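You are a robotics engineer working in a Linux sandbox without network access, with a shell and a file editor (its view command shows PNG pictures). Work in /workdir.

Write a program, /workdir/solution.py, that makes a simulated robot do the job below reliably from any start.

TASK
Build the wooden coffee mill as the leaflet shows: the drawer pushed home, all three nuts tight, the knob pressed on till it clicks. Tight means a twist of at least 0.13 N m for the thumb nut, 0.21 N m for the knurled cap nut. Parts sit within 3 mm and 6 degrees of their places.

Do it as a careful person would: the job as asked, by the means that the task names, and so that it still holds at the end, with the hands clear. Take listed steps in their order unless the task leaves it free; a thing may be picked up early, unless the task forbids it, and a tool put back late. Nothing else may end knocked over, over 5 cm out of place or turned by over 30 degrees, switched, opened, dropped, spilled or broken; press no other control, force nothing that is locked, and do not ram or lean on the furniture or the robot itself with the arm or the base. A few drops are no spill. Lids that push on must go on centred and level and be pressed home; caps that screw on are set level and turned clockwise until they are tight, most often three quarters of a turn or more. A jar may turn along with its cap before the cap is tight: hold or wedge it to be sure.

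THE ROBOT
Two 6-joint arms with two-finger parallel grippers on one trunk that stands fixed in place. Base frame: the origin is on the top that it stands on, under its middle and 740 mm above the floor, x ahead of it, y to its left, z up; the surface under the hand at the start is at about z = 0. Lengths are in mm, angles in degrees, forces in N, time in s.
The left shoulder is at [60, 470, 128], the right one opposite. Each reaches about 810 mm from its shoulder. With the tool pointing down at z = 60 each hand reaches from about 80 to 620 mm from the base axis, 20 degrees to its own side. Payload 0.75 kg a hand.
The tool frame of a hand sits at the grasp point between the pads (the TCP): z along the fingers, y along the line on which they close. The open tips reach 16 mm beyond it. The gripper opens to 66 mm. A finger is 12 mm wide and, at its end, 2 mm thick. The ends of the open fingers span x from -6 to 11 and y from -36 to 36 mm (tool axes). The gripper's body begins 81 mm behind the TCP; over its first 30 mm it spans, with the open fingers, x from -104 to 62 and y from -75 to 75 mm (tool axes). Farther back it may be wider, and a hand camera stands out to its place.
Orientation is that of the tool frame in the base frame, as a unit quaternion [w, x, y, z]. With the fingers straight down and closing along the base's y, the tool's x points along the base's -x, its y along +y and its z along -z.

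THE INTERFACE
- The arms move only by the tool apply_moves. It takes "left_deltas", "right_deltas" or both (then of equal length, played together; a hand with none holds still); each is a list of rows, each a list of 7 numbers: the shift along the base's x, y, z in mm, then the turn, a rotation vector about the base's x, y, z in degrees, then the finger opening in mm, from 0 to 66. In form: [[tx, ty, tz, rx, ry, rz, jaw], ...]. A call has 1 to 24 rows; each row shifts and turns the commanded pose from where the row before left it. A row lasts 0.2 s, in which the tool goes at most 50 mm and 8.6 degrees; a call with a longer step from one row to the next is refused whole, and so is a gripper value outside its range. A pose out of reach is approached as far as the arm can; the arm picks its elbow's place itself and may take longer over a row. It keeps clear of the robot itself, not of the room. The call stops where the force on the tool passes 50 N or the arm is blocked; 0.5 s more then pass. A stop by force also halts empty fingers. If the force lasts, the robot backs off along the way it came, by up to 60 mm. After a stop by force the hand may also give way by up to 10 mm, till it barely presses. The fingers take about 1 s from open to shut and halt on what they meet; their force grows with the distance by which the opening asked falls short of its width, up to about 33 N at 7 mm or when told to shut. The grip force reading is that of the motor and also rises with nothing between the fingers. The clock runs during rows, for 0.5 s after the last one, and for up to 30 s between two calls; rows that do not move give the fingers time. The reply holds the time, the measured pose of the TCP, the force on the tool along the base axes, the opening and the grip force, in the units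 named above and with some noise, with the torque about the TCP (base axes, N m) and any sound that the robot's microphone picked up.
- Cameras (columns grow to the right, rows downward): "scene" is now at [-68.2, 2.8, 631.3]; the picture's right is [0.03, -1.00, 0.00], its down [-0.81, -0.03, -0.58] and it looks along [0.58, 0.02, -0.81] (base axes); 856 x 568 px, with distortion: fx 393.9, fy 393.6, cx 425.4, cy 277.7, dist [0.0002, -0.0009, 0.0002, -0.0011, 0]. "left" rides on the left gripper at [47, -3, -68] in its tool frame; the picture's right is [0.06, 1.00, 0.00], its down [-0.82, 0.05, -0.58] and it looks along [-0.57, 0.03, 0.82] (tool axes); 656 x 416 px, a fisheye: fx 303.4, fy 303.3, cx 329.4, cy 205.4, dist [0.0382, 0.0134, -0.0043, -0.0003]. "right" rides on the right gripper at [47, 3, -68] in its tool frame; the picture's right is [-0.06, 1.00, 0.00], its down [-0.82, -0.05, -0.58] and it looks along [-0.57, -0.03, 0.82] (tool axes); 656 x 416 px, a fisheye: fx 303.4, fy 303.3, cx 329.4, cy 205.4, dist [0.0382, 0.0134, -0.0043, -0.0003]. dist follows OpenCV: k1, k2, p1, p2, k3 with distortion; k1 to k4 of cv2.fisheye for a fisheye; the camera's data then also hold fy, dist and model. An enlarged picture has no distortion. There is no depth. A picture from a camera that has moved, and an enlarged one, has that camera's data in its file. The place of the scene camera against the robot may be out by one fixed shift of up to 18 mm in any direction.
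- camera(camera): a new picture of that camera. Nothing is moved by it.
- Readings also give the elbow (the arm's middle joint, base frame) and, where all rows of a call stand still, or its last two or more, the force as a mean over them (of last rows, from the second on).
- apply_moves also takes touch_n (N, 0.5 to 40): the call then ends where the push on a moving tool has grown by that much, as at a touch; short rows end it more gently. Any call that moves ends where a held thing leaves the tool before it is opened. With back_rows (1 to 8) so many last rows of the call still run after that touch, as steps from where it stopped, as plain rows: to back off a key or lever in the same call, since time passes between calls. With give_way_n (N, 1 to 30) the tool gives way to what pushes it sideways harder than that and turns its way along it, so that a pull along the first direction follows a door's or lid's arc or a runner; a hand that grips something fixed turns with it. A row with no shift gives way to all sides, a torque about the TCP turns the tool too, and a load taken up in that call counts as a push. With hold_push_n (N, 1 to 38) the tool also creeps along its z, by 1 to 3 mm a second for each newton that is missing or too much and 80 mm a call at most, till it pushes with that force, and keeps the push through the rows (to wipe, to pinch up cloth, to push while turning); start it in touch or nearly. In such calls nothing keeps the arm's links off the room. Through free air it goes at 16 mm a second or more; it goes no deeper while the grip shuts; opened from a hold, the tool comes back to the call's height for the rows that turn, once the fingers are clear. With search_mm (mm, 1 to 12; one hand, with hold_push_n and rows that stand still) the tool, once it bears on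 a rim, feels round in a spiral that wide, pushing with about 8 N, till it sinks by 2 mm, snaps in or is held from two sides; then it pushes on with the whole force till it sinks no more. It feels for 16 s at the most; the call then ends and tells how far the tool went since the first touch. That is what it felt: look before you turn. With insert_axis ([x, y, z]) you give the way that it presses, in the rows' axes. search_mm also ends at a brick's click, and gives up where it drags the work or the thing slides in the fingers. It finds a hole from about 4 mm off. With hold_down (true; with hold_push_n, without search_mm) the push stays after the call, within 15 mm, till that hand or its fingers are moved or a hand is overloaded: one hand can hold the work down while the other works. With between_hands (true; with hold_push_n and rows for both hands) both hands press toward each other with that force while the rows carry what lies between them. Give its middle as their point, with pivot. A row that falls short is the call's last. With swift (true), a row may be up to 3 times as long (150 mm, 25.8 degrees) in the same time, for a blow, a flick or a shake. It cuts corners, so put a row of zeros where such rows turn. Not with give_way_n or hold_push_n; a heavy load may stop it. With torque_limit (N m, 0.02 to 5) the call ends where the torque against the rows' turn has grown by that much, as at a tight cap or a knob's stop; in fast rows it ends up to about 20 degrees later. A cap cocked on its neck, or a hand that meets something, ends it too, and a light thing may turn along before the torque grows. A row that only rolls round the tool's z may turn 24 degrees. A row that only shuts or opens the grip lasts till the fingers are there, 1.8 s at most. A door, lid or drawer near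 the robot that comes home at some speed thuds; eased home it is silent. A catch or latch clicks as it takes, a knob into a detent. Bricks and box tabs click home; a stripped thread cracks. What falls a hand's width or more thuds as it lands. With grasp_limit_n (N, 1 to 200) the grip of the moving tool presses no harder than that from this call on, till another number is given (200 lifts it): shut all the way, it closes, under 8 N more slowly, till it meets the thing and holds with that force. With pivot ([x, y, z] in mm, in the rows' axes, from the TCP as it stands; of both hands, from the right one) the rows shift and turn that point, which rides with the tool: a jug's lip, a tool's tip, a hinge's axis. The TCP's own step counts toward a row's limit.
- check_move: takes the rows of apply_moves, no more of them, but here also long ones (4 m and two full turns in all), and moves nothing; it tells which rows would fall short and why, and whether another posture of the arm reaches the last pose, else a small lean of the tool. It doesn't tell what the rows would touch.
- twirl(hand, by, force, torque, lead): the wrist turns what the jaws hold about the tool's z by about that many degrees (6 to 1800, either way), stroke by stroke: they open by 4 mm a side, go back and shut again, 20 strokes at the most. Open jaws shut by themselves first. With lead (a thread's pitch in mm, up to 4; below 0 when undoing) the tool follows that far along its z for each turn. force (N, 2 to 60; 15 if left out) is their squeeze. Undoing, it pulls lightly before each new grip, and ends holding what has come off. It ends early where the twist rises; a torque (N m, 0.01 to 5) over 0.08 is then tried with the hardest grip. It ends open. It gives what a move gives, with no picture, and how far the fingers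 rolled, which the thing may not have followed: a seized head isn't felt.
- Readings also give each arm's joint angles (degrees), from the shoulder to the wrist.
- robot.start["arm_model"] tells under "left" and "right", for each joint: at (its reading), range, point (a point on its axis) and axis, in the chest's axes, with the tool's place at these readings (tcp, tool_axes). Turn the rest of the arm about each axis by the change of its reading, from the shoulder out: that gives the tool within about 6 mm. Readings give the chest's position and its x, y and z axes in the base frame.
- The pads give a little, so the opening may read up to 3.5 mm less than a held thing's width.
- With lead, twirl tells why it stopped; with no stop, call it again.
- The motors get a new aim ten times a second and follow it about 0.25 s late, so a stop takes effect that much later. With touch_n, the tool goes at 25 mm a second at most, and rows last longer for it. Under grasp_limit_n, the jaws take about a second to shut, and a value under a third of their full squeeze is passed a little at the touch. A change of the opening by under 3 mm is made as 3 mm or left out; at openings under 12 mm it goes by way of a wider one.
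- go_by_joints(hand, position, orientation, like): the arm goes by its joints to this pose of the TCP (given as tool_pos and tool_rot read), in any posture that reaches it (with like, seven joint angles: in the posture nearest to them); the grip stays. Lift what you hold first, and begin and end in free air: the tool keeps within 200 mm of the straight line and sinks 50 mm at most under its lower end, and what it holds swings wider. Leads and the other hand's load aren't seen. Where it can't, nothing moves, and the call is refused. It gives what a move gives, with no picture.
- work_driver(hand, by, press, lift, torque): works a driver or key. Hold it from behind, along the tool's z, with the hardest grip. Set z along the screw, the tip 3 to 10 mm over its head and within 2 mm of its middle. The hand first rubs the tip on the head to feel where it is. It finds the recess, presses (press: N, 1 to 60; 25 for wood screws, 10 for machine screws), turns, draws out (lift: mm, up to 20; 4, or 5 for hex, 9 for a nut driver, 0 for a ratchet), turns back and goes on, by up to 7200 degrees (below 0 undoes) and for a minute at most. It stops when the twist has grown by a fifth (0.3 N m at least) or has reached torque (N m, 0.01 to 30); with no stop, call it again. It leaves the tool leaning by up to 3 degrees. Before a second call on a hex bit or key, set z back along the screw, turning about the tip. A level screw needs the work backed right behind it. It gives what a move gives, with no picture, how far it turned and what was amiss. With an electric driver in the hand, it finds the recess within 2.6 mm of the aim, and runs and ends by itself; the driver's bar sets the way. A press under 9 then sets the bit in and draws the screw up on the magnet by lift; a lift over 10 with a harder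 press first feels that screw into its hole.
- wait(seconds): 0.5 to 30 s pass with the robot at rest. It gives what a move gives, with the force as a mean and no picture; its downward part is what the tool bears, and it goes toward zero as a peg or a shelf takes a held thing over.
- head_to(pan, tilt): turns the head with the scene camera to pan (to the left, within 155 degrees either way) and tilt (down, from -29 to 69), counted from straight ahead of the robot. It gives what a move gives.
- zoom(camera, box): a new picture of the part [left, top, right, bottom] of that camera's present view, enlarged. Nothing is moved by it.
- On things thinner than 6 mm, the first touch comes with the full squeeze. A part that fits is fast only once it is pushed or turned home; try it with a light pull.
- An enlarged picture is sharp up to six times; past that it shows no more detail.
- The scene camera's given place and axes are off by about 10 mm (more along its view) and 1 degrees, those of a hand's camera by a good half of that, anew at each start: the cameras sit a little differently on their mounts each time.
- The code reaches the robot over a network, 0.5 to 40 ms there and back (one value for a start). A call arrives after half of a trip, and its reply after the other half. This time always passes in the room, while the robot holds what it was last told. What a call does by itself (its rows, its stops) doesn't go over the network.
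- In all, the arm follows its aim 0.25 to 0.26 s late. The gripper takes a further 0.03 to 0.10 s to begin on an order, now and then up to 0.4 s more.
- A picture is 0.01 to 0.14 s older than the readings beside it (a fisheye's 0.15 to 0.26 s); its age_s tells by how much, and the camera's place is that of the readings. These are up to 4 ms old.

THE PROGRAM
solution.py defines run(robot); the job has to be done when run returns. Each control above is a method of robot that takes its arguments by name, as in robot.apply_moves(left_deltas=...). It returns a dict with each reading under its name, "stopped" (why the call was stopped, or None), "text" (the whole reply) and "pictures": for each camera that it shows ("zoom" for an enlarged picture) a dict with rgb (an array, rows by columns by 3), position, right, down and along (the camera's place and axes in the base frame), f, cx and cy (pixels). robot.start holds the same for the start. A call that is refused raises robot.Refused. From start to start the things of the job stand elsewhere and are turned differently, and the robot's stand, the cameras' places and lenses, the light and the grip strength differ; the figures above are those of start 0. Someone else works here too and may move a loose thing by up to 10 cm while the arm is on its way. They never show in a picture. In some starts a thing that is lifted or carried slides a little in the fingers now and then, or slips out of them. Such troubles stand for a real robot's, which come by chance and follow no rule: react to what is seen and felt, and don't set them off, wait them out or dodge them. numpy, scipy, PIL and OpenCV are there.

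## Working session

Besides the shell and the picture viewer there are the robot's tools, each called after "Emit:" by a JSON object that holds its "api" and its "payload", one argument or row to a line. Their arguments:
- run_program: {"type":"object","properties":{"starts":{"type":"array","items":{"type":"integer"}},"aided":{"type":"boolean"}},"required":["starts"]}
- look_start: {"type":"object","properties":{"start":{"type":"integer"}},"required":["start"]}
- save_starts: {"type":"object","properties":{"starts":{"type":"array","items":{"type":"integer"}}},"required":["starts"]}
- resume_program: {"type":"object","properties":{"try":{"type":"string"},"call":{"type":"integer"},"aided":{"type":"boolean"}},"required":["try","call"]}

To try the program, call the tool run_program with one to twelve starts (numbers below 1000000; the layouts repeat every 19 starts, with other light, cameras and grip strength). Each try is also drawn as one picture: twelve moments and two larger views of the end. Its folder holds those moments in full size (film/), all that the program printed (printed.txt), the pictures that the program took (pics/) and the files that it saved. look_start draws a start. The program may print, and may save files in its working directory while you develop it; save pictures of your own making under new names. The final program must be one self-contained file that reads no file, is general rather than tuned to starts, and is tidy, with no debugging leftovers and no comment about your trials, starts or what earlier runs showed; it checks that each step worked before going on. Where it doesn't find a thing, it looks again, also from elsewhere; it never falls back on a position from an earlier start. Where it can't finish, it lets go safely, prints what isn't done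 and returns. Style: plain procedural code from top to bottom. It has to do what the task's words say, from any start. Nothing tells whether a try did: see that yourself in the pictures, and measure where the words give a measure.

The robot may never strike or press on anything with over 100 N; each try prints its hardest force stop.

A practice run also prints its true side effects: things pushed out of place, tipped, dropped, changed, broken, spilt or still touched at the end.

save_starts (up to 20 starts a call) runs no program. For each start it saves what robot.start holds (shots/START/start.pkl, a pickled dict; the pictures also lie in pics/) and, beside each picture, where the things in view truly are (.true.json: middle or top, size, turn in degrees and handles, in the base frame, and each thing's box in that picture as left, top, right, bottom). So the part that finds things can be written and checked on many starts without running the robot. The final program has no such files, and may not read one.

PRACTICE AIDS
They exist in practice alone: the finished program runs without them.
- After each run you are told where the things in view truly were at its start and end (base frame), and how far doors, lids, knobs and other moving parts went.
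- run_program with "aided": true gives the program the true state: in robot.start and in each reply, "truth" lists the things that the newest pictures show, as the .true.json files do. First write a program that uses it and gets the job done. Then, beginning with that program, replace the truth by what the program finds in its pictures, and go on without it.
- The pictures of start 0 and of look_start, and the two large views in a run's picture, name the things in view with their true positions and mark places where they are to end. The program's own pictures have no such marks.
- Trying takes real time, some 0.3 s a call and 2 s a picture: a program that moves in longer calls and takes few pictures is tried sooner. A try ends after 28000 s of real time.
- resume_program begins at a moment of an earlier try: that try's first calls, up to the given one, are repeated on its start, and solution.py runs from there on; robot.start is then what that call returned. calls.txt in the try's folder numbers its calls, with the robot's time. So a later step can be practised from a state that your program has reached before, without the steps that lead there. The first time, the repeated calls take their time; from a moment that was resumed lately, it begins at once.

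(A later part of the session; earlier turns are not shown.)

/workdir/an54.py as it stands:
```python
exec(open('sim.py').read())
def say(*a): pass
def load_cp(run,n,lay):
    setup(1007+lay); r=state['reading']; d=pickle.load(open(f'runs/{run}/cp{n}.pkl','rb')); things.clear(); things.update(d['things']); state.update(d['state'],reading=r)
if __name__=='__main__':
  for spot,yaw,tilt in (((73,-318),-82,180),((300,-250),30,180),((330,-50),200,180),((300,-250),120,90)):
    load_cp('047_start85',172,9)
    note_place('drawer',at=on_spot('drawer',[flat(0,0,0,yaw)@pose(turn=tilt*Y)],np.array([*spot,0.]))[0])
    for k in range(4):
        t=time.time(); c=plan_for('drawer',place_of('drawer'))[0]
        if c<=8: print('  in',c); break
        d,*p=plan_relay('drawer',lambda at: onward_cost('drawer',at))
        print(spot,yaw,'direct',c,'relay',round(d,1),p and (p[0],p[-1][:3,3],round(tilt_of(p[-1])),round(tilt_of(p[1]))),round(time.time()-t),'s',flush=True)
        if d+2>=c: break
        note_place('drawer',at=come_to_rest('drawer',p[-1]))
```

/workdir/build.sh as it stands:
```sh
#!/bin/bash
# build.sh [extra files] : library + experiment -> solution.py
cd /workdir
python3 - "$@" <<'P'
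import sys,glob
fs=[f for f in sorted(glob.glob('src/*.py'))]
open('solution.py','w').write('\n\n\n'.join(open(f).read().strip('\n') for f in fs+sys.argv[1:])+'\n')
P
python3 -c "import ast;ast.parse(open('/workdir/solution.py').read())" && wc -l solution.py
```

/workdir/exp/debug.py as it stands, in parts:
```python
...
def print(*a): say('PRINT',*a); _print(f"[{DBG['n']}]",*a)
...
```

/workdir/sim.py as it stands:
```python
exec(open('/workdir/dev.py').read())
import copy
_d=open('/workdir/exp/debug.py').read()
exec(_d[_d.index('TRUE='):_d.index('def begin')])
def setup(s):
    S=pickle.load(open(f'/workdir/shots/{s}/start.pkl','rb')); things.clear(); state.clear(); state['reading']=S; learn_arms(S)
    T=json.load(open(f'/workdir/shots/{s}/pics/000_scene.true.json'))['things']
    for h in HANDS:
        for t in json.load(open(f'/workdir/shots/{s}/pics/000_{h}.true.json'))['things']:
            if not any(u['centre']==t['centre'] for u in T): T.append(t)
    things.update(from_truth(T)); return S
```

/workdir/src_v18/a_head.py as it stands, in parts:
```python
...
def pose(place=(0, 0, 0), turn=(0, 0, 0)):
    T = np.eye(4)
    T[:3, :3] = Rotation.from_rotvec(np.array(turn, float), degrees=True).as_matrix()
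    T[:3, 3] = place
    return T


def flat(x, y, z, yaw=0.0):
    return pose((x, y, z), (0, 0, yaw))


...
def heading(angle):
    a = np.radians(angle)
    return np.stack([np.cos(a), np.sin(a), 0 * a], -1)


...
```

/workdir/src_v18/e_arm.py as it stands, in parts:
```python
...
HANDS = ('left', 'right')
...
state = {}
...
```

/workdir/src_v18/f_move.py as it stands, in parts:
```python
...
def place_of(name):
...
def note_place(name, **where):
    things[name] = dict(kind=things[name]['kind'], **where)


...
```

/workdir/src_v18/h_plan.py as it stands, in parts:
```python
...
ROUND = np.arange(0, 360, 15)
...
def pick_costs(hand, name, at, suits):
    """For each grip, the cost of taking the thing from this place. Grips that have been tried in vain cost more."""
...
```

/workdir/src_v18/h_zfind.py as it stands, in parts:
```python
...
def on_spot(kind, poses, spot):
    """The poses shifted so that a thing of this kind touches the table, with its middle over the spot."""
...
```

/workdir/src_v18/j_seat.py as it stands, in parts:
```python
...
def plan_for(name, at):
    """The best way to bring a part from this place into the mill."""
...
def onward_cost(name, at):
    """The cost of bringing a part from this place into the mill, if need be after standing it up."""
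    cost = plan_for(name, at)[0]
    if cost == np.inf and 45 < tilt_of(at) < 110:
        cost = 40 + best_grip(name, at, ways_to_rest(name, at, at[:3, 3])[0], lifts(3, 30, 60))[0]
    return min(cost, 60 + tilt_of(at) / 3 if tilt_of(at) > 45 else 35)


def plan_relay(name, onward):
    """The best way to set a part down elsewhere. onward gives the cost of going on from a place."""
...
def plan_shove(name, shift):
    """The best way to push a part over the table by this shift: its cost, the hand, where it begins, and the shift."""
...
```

View /workdir/runs/052_start101/film.png

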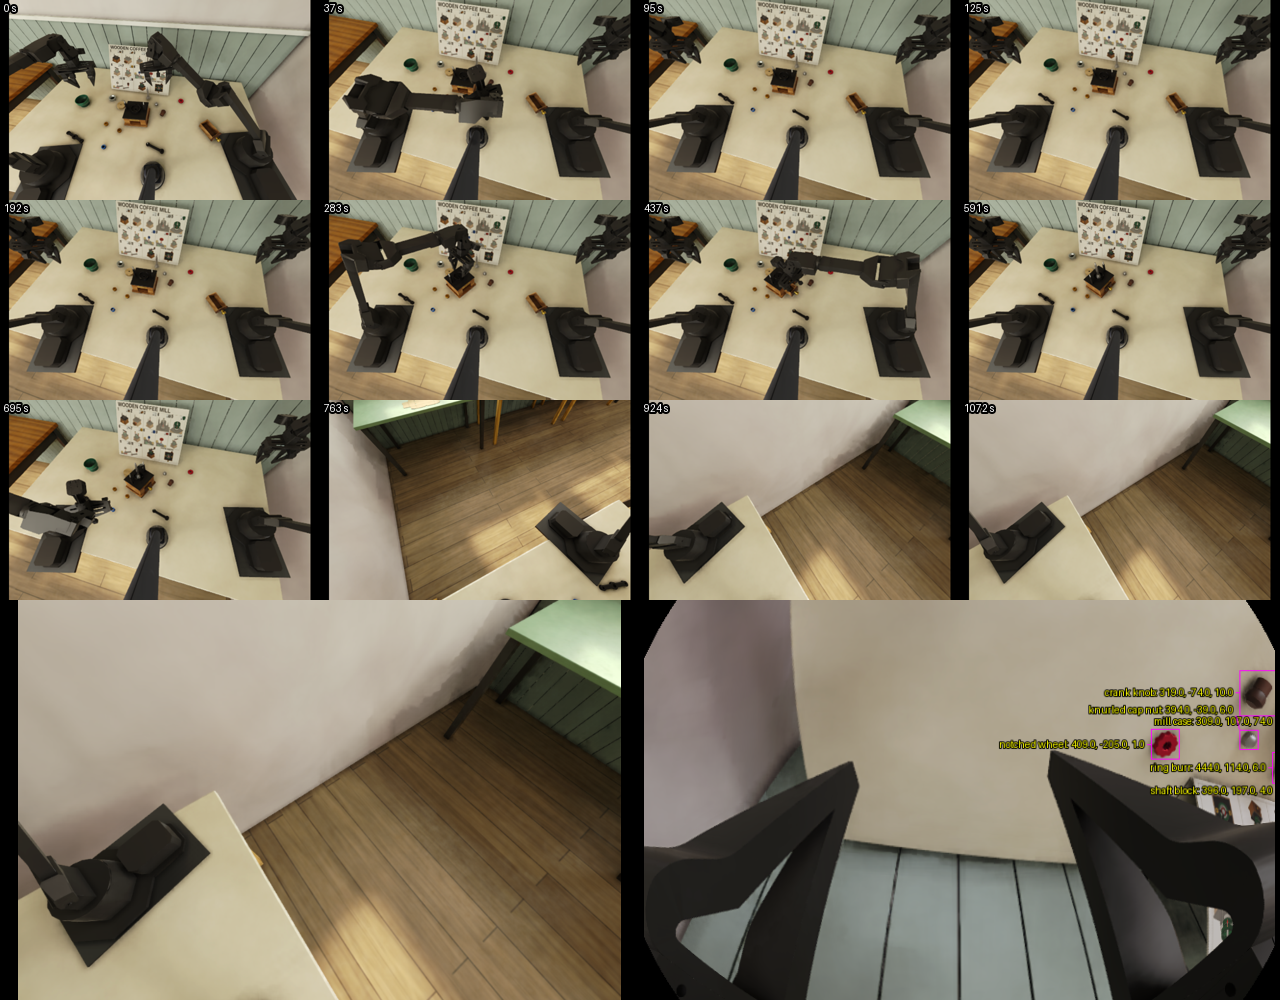

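View /workdir/m.png

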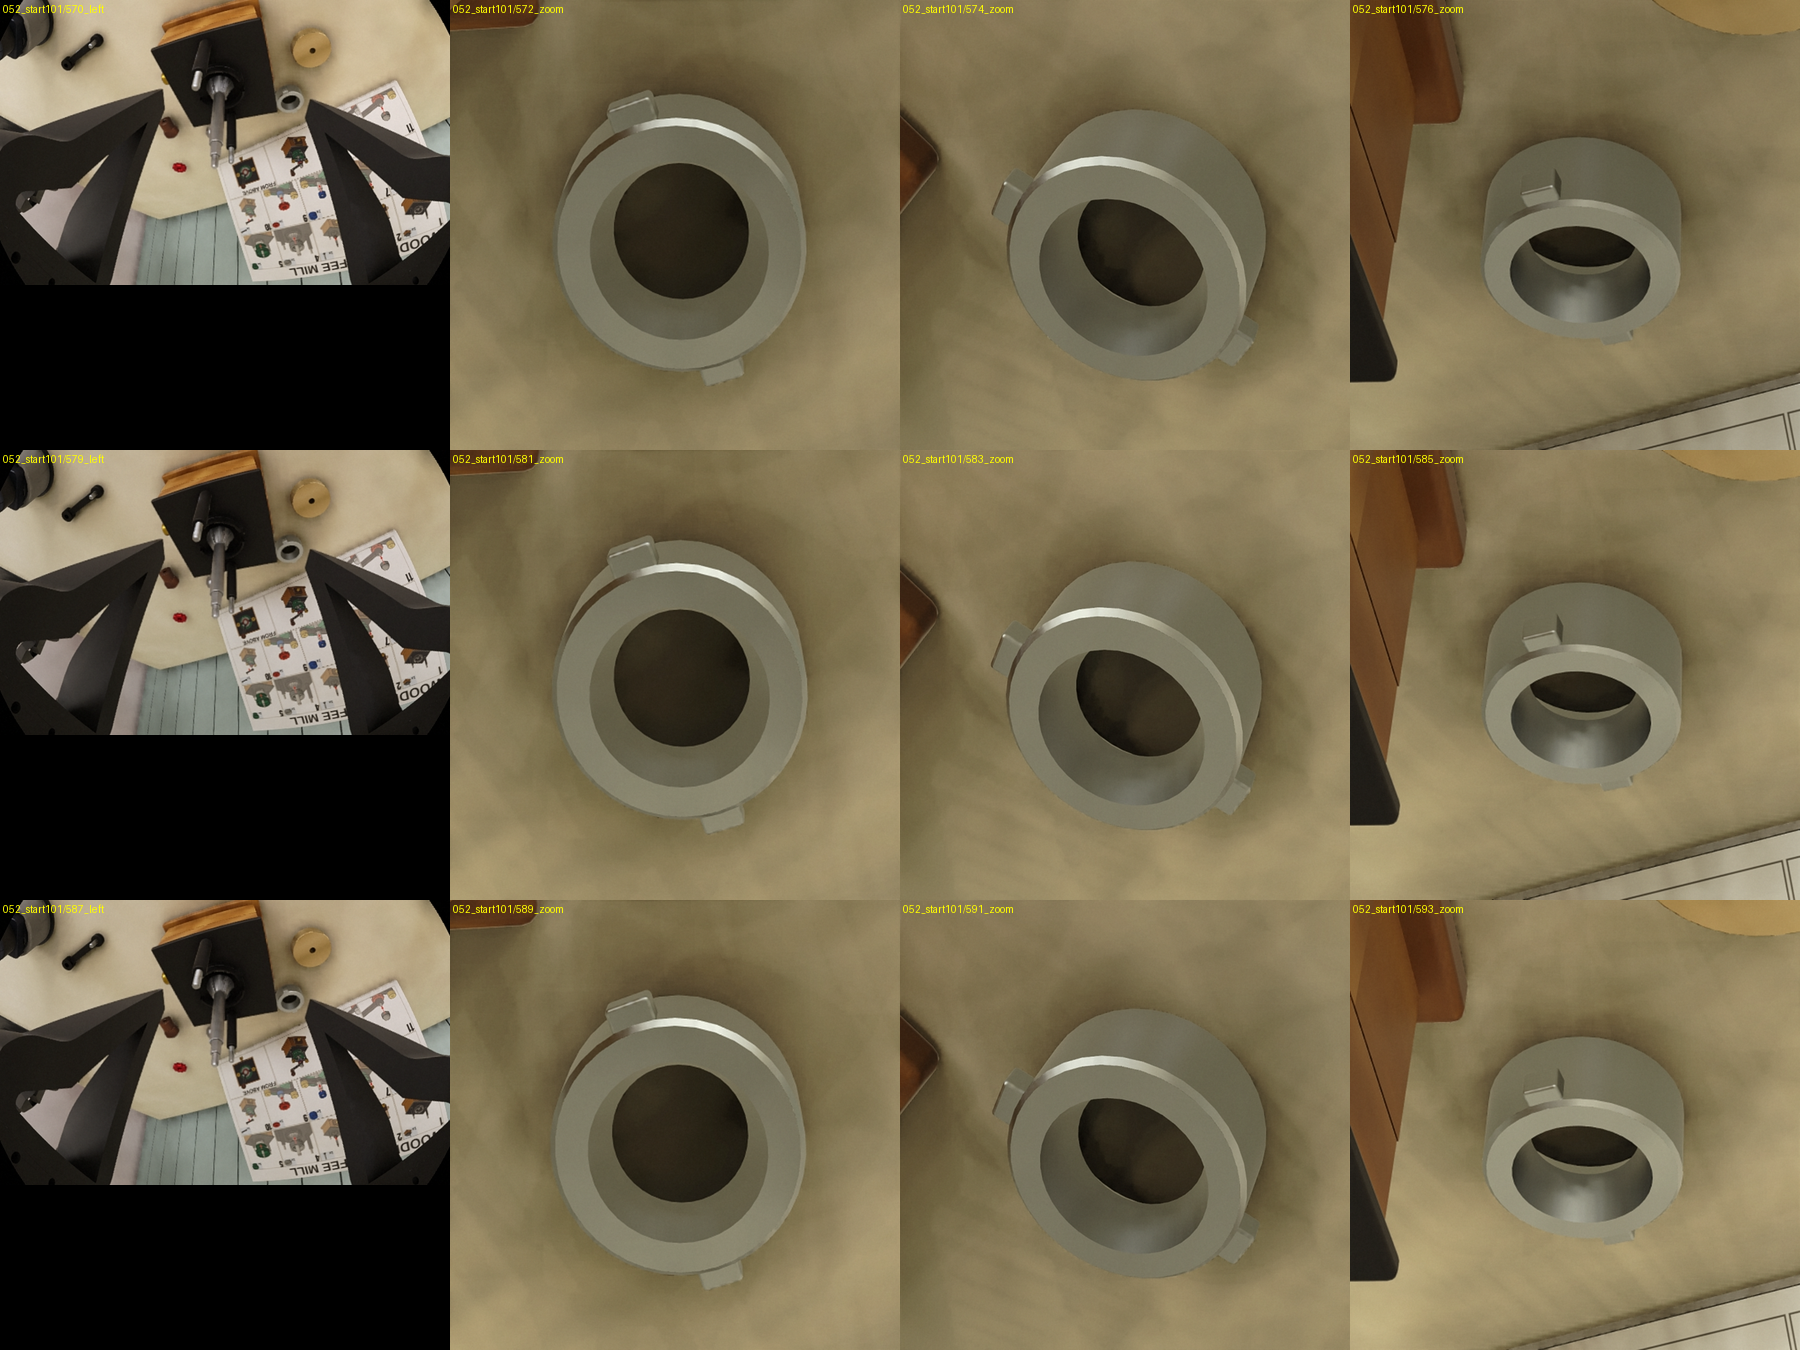

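```bash
cd /workdir && ls runs/047_start82/cp*; grep CHECKP runs/047_start82/log.txt | head -5; cat > an58.py <<'E'
__name__='x'
exec(open('an54.py').read())
n=int(sys.argv[1])
for tilt in (0,180):
    load_cp('047_start82',n,6); state['tried']={}
    note_place('case',at=flat(309,107,0,-36))
    note_place('ring',at=on_spot('ring',[flat(0,0,0,-111)@pose(turn=tilt*Y)],np.array([444,114,0.]))[0])
    at=place_of('ring')
    print(tilt,[pick_costs(h,'ring',at,lambda g:True).min() for h in HANDS],plan_for('ring',at)[0],plan_relay('ring',lambda at: onward_cost('ring',at))[0])
    print([round(float(plan_shove('ring',l*heading(s))[0]),1) for s in ROUND[::2] for l in (45,80)])
E
python3 an58.py $(grep "CHECKPOINT shaft" runs/047_start82/log.txt | tr -d '[' | cut -d] -f1)
```

```text
runs/047_start82/cp132.pkl
runs/047_start82/cp200.pkl
runs/047_start82/cp234.pkl
runs/047_start82/cp264.pkl
runs/047_start82/cp291.pkl
runs/047_start82/cp332.pkl
runs/047_start82/cp369.pkl
runs/047_start82/cp475.pkl
runs/047_start82/cp604.pkl
runs/047_start82/cp645.pkl
runs/047_start82/cp680.pkl
runs/047_start82/cp714.pkl
runs/047_start82/cp854.pkl
runs/047_start82/cp86.pkl
runs/047_start82/cp881.pkl
runs/047_start82/cp946.pkl
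runs/047_start82/cp951.pkl
[86] CHECKPOINT surveyed resume at 84 211.5
[132] CHECKPOINT failed resume at 132 297.8
[200] CHECKPOINT drawer resume at 198 407.4
[234] CHECKPOINT shaft resume at 232 454.8
[264] CHECKPOINT perched resume at 264 501.8
0 [np.float64(0.38441164911264514), np.float64(inf)] 5.731804134630549 5.432927422557696
[inf, inf, inf, inf, 0.4, -0.6, inf, inf, inf, inf, inf, inf, inf, inf, inf, inf, 2.3, 3.0, -0.5, 0.1, 1.3, 4.1, 4.9, inf]
180 [np.float64(2.1183726263807885), np.float64(inf)] inf inf
[inf, inf, inf, inf, 0.4, -0.6, inf, inf, inf, inf, inf, inf, inf, inf, inf, inf, inf, 3.1, 2.4, 0.1, 0.6, 9.3, 5.1, inf]
```

```bash
cd /workdir && cmp solution.py sol_v18.py && echo same && wc -l solution.py src/*.py && df -h /workdir | tail -1 && ls runs | tail -15 && cat final.sh && cat an58.py
```

```text
same
  2635 solution.py
    88 src/a_head.py
   184 src/b_shapes.py
    99 src/c_parts.py
   144 src/d_fit.py
   175 src/e_arm.py
   199 src/f_move.py
   187 src/g_look.py
   145 src/h_plan.py
   122 src/h_spots.py
   313 src/h_zfind.py
   134 src/i_pick.py
   409 src/j_seat.py
   280 src/k_nuts.py
   162 src/l_place.py
  5276 total
/dev/vda        252G   28G   54G  35% /
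049_start85
050_start9
051_start85
052_start101
052_start103
052_start104
052_start106
052_start113
052_start89
052_start91
052_start93
052_start95
052_start97
052_start98
052_start99
#!/bin/bash
# builds the clean solution.py: src without the say()/checkpoint() lines
cd /workdir && ./build.sh >/dev/null && python3 - <<'P'
import ast
src=open('solution.py').read(); drop=set()
for n in ast.walk(ast.parse(src)):
    if isinstance(n,ast.Expr) and isinstance(n.value,ast.Call) and getattr(n.value.func,'id','') in('say','checkpoint'):
        drop|=set(range(n.lineno,n.end_lineno+1))
out='\n'.join(l for i,l in enumerate(src.split('\n'),1) if i not in drop); ast.parse(out)
open('solution.py','w').write(out); print(len(out.split('\n')),'lines; longest',max(map(len,out.split('\n'))))
P
python3 chk.py
__name__='x'
exec(open('an54.py').read())
n=int(sys.argv[1])
for tilt in (0,180):
    load_cp('047_start82',n,6); state['tried']={}
    note_place('case',at=flat(309,107,0,-36))
    note_place('ring',at=on_spot('ring',[flat(0,0,0,-111)@pose(turn=tilt*Y)],np.array([444,114,0.]))[0])
    at=place_of('ring')
    print(tilt,[pick_costs(h,'ring',at,lambda g:True).min() for h in HANDS],plan_for('ring',at)[0],plan_relay('ring',lambda at: onward_cost('ring',at))[0])
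    print([round(float(plan_shove('ring',l*heading(s))[0]),1) for s in ROUND[::2] for l in (45,80)])
```

```bash
cd /workdir && cat src/j_seat.py
```

```text
# ---------------------------------------------------------------- putting parts into the mill
# Each part's guide, its seat in the guide's frame, and the heights over the seat from which the hand looks.

CRANK_YAW = 60.0
HALF_IN = 42.0  # how far out the drawer still is when the fingers have to let go of it
DRAWER_WAY = ((HALF_IN, 0), (70, 0), (102, 0), (112, 22))  # how far out and how high it is as it comes in
SEATS = {
    'drawer': ('case', flat(0, -56, 12), ()),
    'shaft': ('case', flat(0, 0, 81, CRANK_YAW), (32, 14)),
    'ring': ('case', flat(0, 0, 88), (114, 18)),
    'hopper': ('case', flat(0, 0, 80), (122, 34)),
    'bridge': ('case', flat(0, 0, 136), (68, 39)),
    'thumb nut 1': ('case', flat(POSTS[0], 0, 146), (36, 17)),
    'thumb nut 2': ('case', flat(POSTS[1], 0, 146), (36, 17)),
    'collar': ('shaft', flat(0, 0, 65), (62,)),
    'wheel': ('shaft', flat(0, 0, 78), (52,)),
    'crank': ('shaft', flat(0, 0, 88), (46, 29)),
    'cap nut': ('shaft', flat(0, 0, 101.2), (36, 17)),
    'knob': ('crank', flat(CRANK_ARM, 0, 9), (42, 23)),
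}


def seat_of(name):
    guide, seat, _ = SEATS[name]
    return place_of(guide) @ seat


def in_case(at):
    return inv(place_of('case')) @ at


def mill_solids():
    """The case with the large parts that sit in it, in its own frame, and everything else that may hide them."""
    names = [name for name in ('drawer', 'hopper', 'bridge') if name in state['done']]
    solids = SHAPES['case'] + [body for name in names for body in placed(shape_of(name), things[name]['seat'])]
    return solids, all_but('case', *names)


def all_but(*names):
    return [body for name in things if name not in names and not missing([name])
            for body in placed(shape_of(name), place_of(name))]


def fit_mill(view, within, turn):
    """Where the case is in a picture, if it has been shifted and turned by so much at most, and how sure that is."""
    case = place_of('case')
    poses = spun(flat(*case[:2, 3], 0, yaw_of(case)), sorted(range(-turn, turn + 1, 7), key=abs))
    solids, others = mill_solids()
    return fit_near(solids, poses, view, within, (30, 30, 2, 0.4, 0.4, 10), others)


def see_mill(views, within=8):
    """Corrects the belief of where the case stands."""
    solids, others = mill_solids()
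    fits = [fit_near(solids, [place_of('case')], views[0], within, (8, 8, 2, 0.4, 0.4, 4), others)]
    if fits[0][1] < ENOUGH:
        fits.append(fit_mill(views[0], 40, 42))
    at, share = refine(solids, surest(fits)[0], views, (2, 2, 2, 0.4, 0.4, 1), others, (0.8, 0.5, 0.4))
    if share < 0.12:
        raise Failed('the case is not where it was')
    note_place('case', at=at)


def find_mill():
    """Finds the case again, where it may have been shifted and turned."""
    point = carry(place_of('case'), 70 * Z)
    for hand in (nearer_hand(point), other(nearer_hand(point))):
        for _ in lookouts(point, 250, 4, (15, 0, 30), hand):
            view = hand_view(hand)
            at, share = surest([fit_mill(view, 35, 42), fit_mill(view, 120, 84)])
            if share > ENOUGH:
                return note_place('case', at=at)
    raise Failed('the case is nowhere to be seen')


def see_seated(name, view, spread=(1, 1, 0.2, 0.5, 0.5, 6), within=2.0, yaws=(0,)):
    at, share = fit_near(shape_of(name), spun(place_of(name), yaws), view, within, spread, all_but(name))
    if share > 0.12:
        note_place(name, seat=in_case(at))
    return share


def sight(hand, name):
    """Looks at the held part and at where it is to go."""
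    guide = SEATS[name][0]
    points = dots_of(name)
    if guide != 'case':
        points = np.vstack([points, carry(seat_of(name), [[0, 0, -10], [0, 0, 20]])])
    close = hand_view(hand, points, 10)
    if not see_in_hand(hand, name, close, 3):
        raise Failed(f'the {name} does not sit in the fingers as it should')
    if guide != 'crank':
        see_mill([hand_view(hand), close])
    elif see_seated(guide, close, (2, 2, 2, 0.5, 0.5, 6), 6.0, (0, -3, 3)) < FAIR:
        raise Failed('the crank is not where it was')
    if guide == 'shaft':
        see_seated(guide, close)


def lower_onto(hand, name, planned, heights, lowest=0.0):
    """Lines the held part up over its seat, with a look from each of these heights, and lowers it."""
    def aim(height):
        return lifted(tool_for(name, alike(name, seat_of(name), planned)), height)

    if size(gap(tool_now(hand), aim(heights[0]))) > 12:
        travel(hand, aim(heights[0] + 3))
    for height in heights:
        creep(hand, aim(height), -Z, 4.0, 25.0, 12.0)
        sight(hand, name)
    creep(hand, aim(heights[-1] - 3), -Z, 2.0)
    settle(hand, aim(heights[-1] - 3))
    creep(hand, aim(lowest), -Z, longest=6.0)


def height_of(name):
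    """How high a part is over its seat."""
    return carry(inv(seat_of(name)), place_of(name)[:3, 3])[2]


def drawer_at(out, height=0.0):
    return seat_of('drawer') @ pose((0, -out, height))


def plan_for(name, at):
    """The best way to bring a part from this place into the mill."""
    if name == 'drawer':
        goal = drawer_at(HALF_IN)
        return best_grip(name, at, goal[None], [drawer_at(*step) @ inv(goal) for step in DRAWER_WAY],
                         lambda grip: grip[1, 0] < 0)
    return best_grip(name, at, turned_ways(name, seat_of(name)), lifts(*np.linspace(3, SEATS[name][2][0] + 6, 4)),
                     lambda grip: 'nut' not in name or grip[2, 2] < -0.999, carry(place_of('case'), 110 * Z))


def ways_to_rest(name, at, spot):
    """Sets of poses in which to let go of a part at a spot. One that isn't upright may drop the last degrees."""
    kind, tilt = things[name]['kind'], tilt_of(at)

    def tipped(yaws, tilts):
        return on_spot(kind, [T for yaw in yaws for a in tilts for T in spun(flat(0, 0, 0, yaw) @ pose(turn=a * Y), ROUND)], spot)

    if tilt < 45:
        return [turned_ways(name, on_spot(kind, [flat(0, 0, 0, yaw_of(at) + turn)], spot)[0])
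                for turn in range(0, PERIOD.get(kind, 1), 60)]
    if kind == 'drawer' and abs(at[2, 0]) < 0.7:  # if bottom up, it is turned over by way of its far end
        return [on_spot(kind, [flat(0, 0, 0, yaw) @ pose(turn=turn * X) for yaw in yaws], spot)
                for turn in ([0] if tilt < 135 else [-90, 180]) for yaws in np.split(ROUND, 6 if turn == -90 else 1)]
    if kind in LENGTHWISE:
        return [on_spot(kind, [flat(0, 0, 0, yaw) @ at @ pose(turn=lean * LENGTHWISE[kind]) for yaw in ROUND], spot)
                for lean in (-47, 47)]
    return ([tipped(ROUND, [0] if kind == 'shaft' else [0, 14])]
            + [tipped([yaw - 15, yaw + 15], [tilt] if tilt < 110 else [90, 102]) for yaw in range(0, 360, 60)])


def onward_cost(name, at):
    """The cost of bringing a part from this place into the mill, if need be after standing it up."""
    cost = plan_for(name, at)[0]
    if cost == np.inf and 45 < tilt_of(at) < 110:
        cost = 40 + best_grip(name, at, ways_to_rest(name, at, at[:3, 3])[0], lifts(3, 30, 60))[0]
    return min(cost, 60 + tilt_of(at) / 3 if tilt_of(at) > 45 else 35)


def plan_relay(name, onward):
    """The best way to set a part down elsewhere. onward gives the cost of going on from a place."""
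    at = place_of(name)
    spots, tight = free_spots(name)
    far = from_shoulders(spots)
    giver = from_shoulders(at[:3, 3]).argmin()
    plans = [(np.inf,)]
    for taker in np.argsort(from_shoulders(seat_of(name)[:3, 3] if name == 'drawer' else state['work place'][:3, 3])):
        costs = (tight + np.linalg.norm(spots - at[:3, 3], axis=1) / 400 + beyond(far[giver], 480, 645)
                 + beyond(far[taker], 470, 555) + beyond(-far.min(0), -260, -180))
        for _ in range(3):
            spot = spots[costs.argmin()]
            if costs.min() >= min(plan[0] for plan in plans) - 2:
                break
            for goals in ways_to_rest(name, at, spot):
                cost, *plan = best_grip(name, at, goals, lifts(3, 30, 60))
                if cost + costs.min() < min(plan[0] for plan in plans):
                    plans.append((cost + costs.min() + onward(come_to_rest(name, plan[-1])), *plan))
            costs[np.linalg.norm(spots - spot, axis=1) < 60] = np.inf
    return min(plans, key=lambda plan: plan[0])


def relay(name, hand, grip, width, goal):
    set_down(hand, name, pick(hand, name, grip, width, goal))


def fingertips(point, pitches):
    """Poses with the shut fingertips at this point."""
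    return np.array([pointing(point, yaw, pitch) @ pose(-TIP) for yaw in ROUND for pitch in pitches])


def plan_shove(name, shift):
    """The best way to push a part over the table by this shift: its cost, the hand, where it begins, and the shift."""
    at, dots, steps = place_of(name), dots_of(name), np.array([pose(share * shift) for share in np.linspace(0, 1, 5)])
    middle = (dots.min(0) + dots.max(0)) / 2 * [1, 1, 0]
    room = clearance(shape_of(name), steps @ at, solids_around(name) + ROBOT, 60.0)
    off_table = np.linalg.norm(table_spots(0) - middle - shift, axis=1).min() > 15
    if room.min() < min(room[0] - 1, 5) or off_table or dots[:, 2].max() > 80:
        return np.inf,
    onward = min(pick_costs(hand, name, steps[-1] @ at, lambda grip: True).min() for hand in HANDS) - room[-1] / 10
    poses = fingertips(middle + 4 * Z - 110 * unit(shift), PITCHES)
    for _ in range(6):
        poses[:, :3, 3] += (clearance(pair(FINGERS, 0), poses, placed(shape_of(name), at), 60.0) - 6)[:, None] * unit(shift)
    ways = np.hstack([poses[:, None] @ [pose(-HOVER * Z), pose(-HOVER / 2 * Z)], steps @ poses[:, None]])
    costs = np.array([mill_effort(hand, ways, 0.0, name) for hand in HANDS]) + np.abs(poses[:, :3, 0] @ unit(shift))
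    i, j = np.unravel_index(costs.argmin(), costs.shape)
    return costs[i, j] + onward, HANDS[i], poses[j], shift


def shove_clear(name):
    """Pushes a part that is too hemmed in for any grip into the open, with the shut fingertips."""
    cost, *plan = min((plan_shove(name, length * heading(side)) for side in ROUND[::2] for length in (45, 80)),
                      key=lambda plan: plan[0])
    say('SHOVE', name, cost, plan[:1], plan[2:])
    if cost < np.inf:
        hand, T, shift = plan
        state['tried'].pop(name, None)
        park(other(hand))
        state['jaw'][hand], state['handled'] = 0, name
        travel(hand, T @ pose(-HOVER * Z))
        if creep(hand, T, T[:3, 2], 2.0) < 5:
            short = creep(hand, pose(shift) @ T, unit(shift), 3.0, 8.0)
            note_place(name, at=pose(shift - (short + 6) * unit(shift)) @ place_of(name))
        back_off(hand, 50)


def take(name):
    """Takes a part up so that it can go into the mill, if need be by way of other places on the table."""
    if len(state['tried'].get(name, [])) > 2:
        shove_clear(name)
    for relays_left in (3, 2, 1, 0):
        if name == 'ring':
            see_lugs()
        cost, *plan = plan_for(name, place_of(name))
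        if cost <= 8 or not relays_left:
            break
        detour, *first = plan_relay(name, lambda at: onward_cost(name, at))
        say('relay', name, cost, detour, first[:1], first and first[-1][:3, 3], first and tilt_of(first[-1]))
        if detour + (10 if name == 'shaft' else 2) >= cost:
            break
        relay(name, *first)
    if cost == np.inf:
        if not can_take(name):
            shove_clear(name)
        raise Failed(f'no grip brings the {name} into the mill')
    hand, grip, width, goal = plan
    say('=====', name, cost, hand, 'pitch', 180 - tilt_of(grip))
    return hand, pick(hand, name, grip, width, goal)


def is_home(name, at):
    miss = gap(np.eye(4), inv(seat_of(name)) @ at)
    return (-miss[1] < 2.0 if name == 'drawer' else miss[2] < (7 if name == 'knob' else 3.5)) and size(miss[3:5]) < 6


def look_at_seat(name):
    """Looks from the side whether a part is at its seat or over it. Returns its pose, if it is."""
    seat, dots = in_case(seat_of(name)), carry(seat_of(name), all_dots(shape_of(name)))
    yaws = FACETS.get(things[name]['kind'], {'shaft': range(-30, 30, 10), 'crank': range(-9, 10, 3)}.get(name, [0]))
    shifts = np.arange(0, 90, 1.5)[:, None] * -Y if name == 'drawer' else np.arange(0, 22, 1.5)[:, None] * Z
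    spread = (0.7, 3, 0.7, 1, 1, 1) if name == 'drawer' else (0.7, 0.7, 3, 3, 3, 10)
    point = carry(seat_of(name), (0, -15, 30)) if name == 'drawer' else dots[dots[:, 2] > dots[:, 2].max() - 20].mean(0)

    def in_sight(eye):
        return (~hidden(all_but(name), dots[::len(dots) // 150 + 1], eye)).mean()

    def suits(camera):
        right, down, ahead = carry(inv(camera) @ place_of('case'), 80 * Z)
        return size([right / 2, down]) < 0.85 * ahead and in_sight(camera[:3, 3]) >= 0.6 * most

    most = max(in_sight(point + 130 * (heading(side) + Z)) for side in ROUND[::3])
    fits = [(None, ENOUGH)]
    for hand in lookouts(point, 180, 4, (36, 24, 12, 0), suits=suits):
        close = hand_view(hand, dots, 22)
        try:
            see_mill([hand_view(hand), close], 15)
        except Failed:
            continue
        poses = [place_of('case') @ pose(shift) @ T for shift in shifts for T in spun(seat, yaws)]
        at, share = fit_among(shape_of(name), poses, close, 0.8, spread, all_but(name))
        say('SEAT', name, round(share, 2), gap(np.eye(4), inv(seat_of(name)) @ at))
        if share > SURE or share > ENOUGH and is_home(name, at):
            return at
        fits.append((at, share))
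    return surest(fits)[0]


def check_seat(name):
    """Makes sure that a part is home. If it isn't, notes where it has stuck."""
    at = look_at_seat(name)
    if at is None:
        note_lost(name)
        raise Failed(f'the {name} is not at its seat')
    if not is_home(name, at):
        note_place(name, **({'seat': in_case(at)} if name in FASTENED else {'at': at}))
        raise Failed(f'the {name} is not home')
    turn = yaw_of(inv(seat_of(name)) @ at) * (name in ('shaft', 'crank'))
    note_place(name, seat=in_case(seat_of(name) @ flat(0, 0, 0, turn)))


ENGAGED = {'shaft': 3, 'ring': 3, 'hopper': 8, 'bridge': 10, 'collar': 12, 'wheel': 4, 'crank': 5, 'knob': 11}
FASTENED = ('drawer', 'thumb nut 1', 'thumb nut 2', 'cap nut', 'knob')


def work_in(hand, name, planned):
    """Turns a perched part to and fro about its axis under a light push, till it sinks."""
    def aim(height, turn):
        return tool_for(name, alike(name, seat_of(name), planned) @ flat(0, 0, height, turn))

    perched = height_of(name)
    glide(hand, aim(perched - 6, 0), 2.0)
    for turn in (1.5, 3, 4.5, 2, 0, -1.5, -3, -4.5, -6, -7.5, -4, 0, 4, 6, 7.5):
        glide(hand, aim(height_of(name), turn), 2.0)
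        say('work in', turn, height_of(name))
        if height_of(name) < perched - 2.5:
            return creep(hand, aim(0, turn), -Z, longest=6.0)
    relax(hand)


def slide_on(name):
    hand, goal = take(name)
    for attempt in range(3):
        lower_onto(hand, name, goal, SEATS[name][2][-1 if attempt else 0:])
        if height_of(name) > ENGAGED[name]:
            checkpoint('perched')
            work_in(hand, name, goal)
        sight(hand, name)
        say('rel', gap(seat_of(name), alike(name, place_of(name), seat_of(name))))
        if height_of(name) < ENGAGED[name]:
            break
        rise(hand, 12)
    else:
        raise Failed(f'the {name} does not go on')
    let_go(hand, name, seat=in_case(alike(name, seat_of(name), place_of(name))))
    back_off(hand, 30)


def easiest(hand, poses, backs, *but):
    """The easiest of these poses for the shut hand, coming in through these steps back: its cost, the hand, the pose."""
    costs = mill_effort(hand, np.array(backs) @ poses[:, None], 0.0, *but)
    return costs.min(), hand, poses[costs.argmin()]


def drawer_out():
    return -carry(inv(seat_of('drawer')), place_of('drawer')[:3, 3])[1]


def put_drawer():
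    """Sets the drawer's far end on the sill before the opening, and slides it in as far as the fingers allow."""
    def aim(out, height):
        return tool_for('drawer', drawer_at(out, height))

    hand, _ = take('drawer')
    travel(hand, aim(*DRAWER_WAY[-1]))
    sight(hand, 'drawer')
    for _ in range(3):
        glide(hand, aim(102, 6), 5.0)
        sight(hand, 'drawer')
        settle(hand, aim(96, 4.5), Z, 1.2)
        creep(hand, aim(95.5, -0.7), -Z, give=4.0)
        for out in (80, HALF_IN):
            creep(hand, aim(out, 0.2), place_of('case')[:3, 1], 3.0, 8.0, 16.0)
            sight(hand, 'drawer')
            say('rel', gap(np.eye(4), inv(seat_of('drawer')) @ place_of('drawer')))
            if drawer_out() > out + 10:
                break
        else:
            let_go(hand, 'drawer', seat=in_case(drawer_at(drawer_out())))
            return back_off(hand, 45)
        creep(hand, aim(106, 1), -place_of('case')[:3, 1], 4.0, 20.0, 25.0)
    raise Failed('the drawer does not go into its opening')


def push_drawer():
    """Pushes the drawer home by its knob, with the shut fingers. Where it wedges, the push changes its slope."""
    inward, poses = place_of('case')[:3, 1], fingertips(carry(drawer_at(0), (0, -55, 16)), PITCHES)
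    for _ in range(5):
        poses[:, :3, 3] += clearance(pair(FINGERS, 0), poses, placed(SHAPES['drawer'], drawer_at(0)))[:, None] * inward
    before = pose(-(drawer_out() + 10) * inward)
    backs = [np.eye(4), before, lifted(before, 40)]
    cost, hand, T = min((easiest(hand, poses, backs, 'drawer') for hand in HANDS), key=lambda plan: plan[0])
    if cost == np.inf:
        raise Failed('no hand gets in front of the drawer')
    say('push', cost, hand, 180 - tilt_of(T))
    park(other(hand))
    state['jaw'][hand] = 0
    travel(hand, lifted(before, 40) @ T)
    creep(hand, before @ T, -Z, 2.0)
    for lift in (1, 3, -1, 2):
        if creep(hand, pose(5 * inward) @ T, inward, longest=8.0, give=16.0) < 12:
            break
        say('JAM', lift)
        press(hand, angles_now(hand), 6 * inward + lift * Z)
        relax(hand)
    rise(hand, 15, -inward)
    back_off(hand, 50)


def keep_drawer_home():
    """Pushes the drawer in again if it has crept out as the case was shaken."""
    for allowed in (1.3, 2.0, 2.0):
        at = look_at_seat('drawer')
        if at is None or -carry(inv(seat_of('drawer')), at[:3, 3])[1] < allowed:
            return
        note_place('drawer', seat=in_case(at))
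        push_drawer()
        note_place('drawer', seat=SEATS['drawer'][1])
    raise Failed('it does not go home')
```

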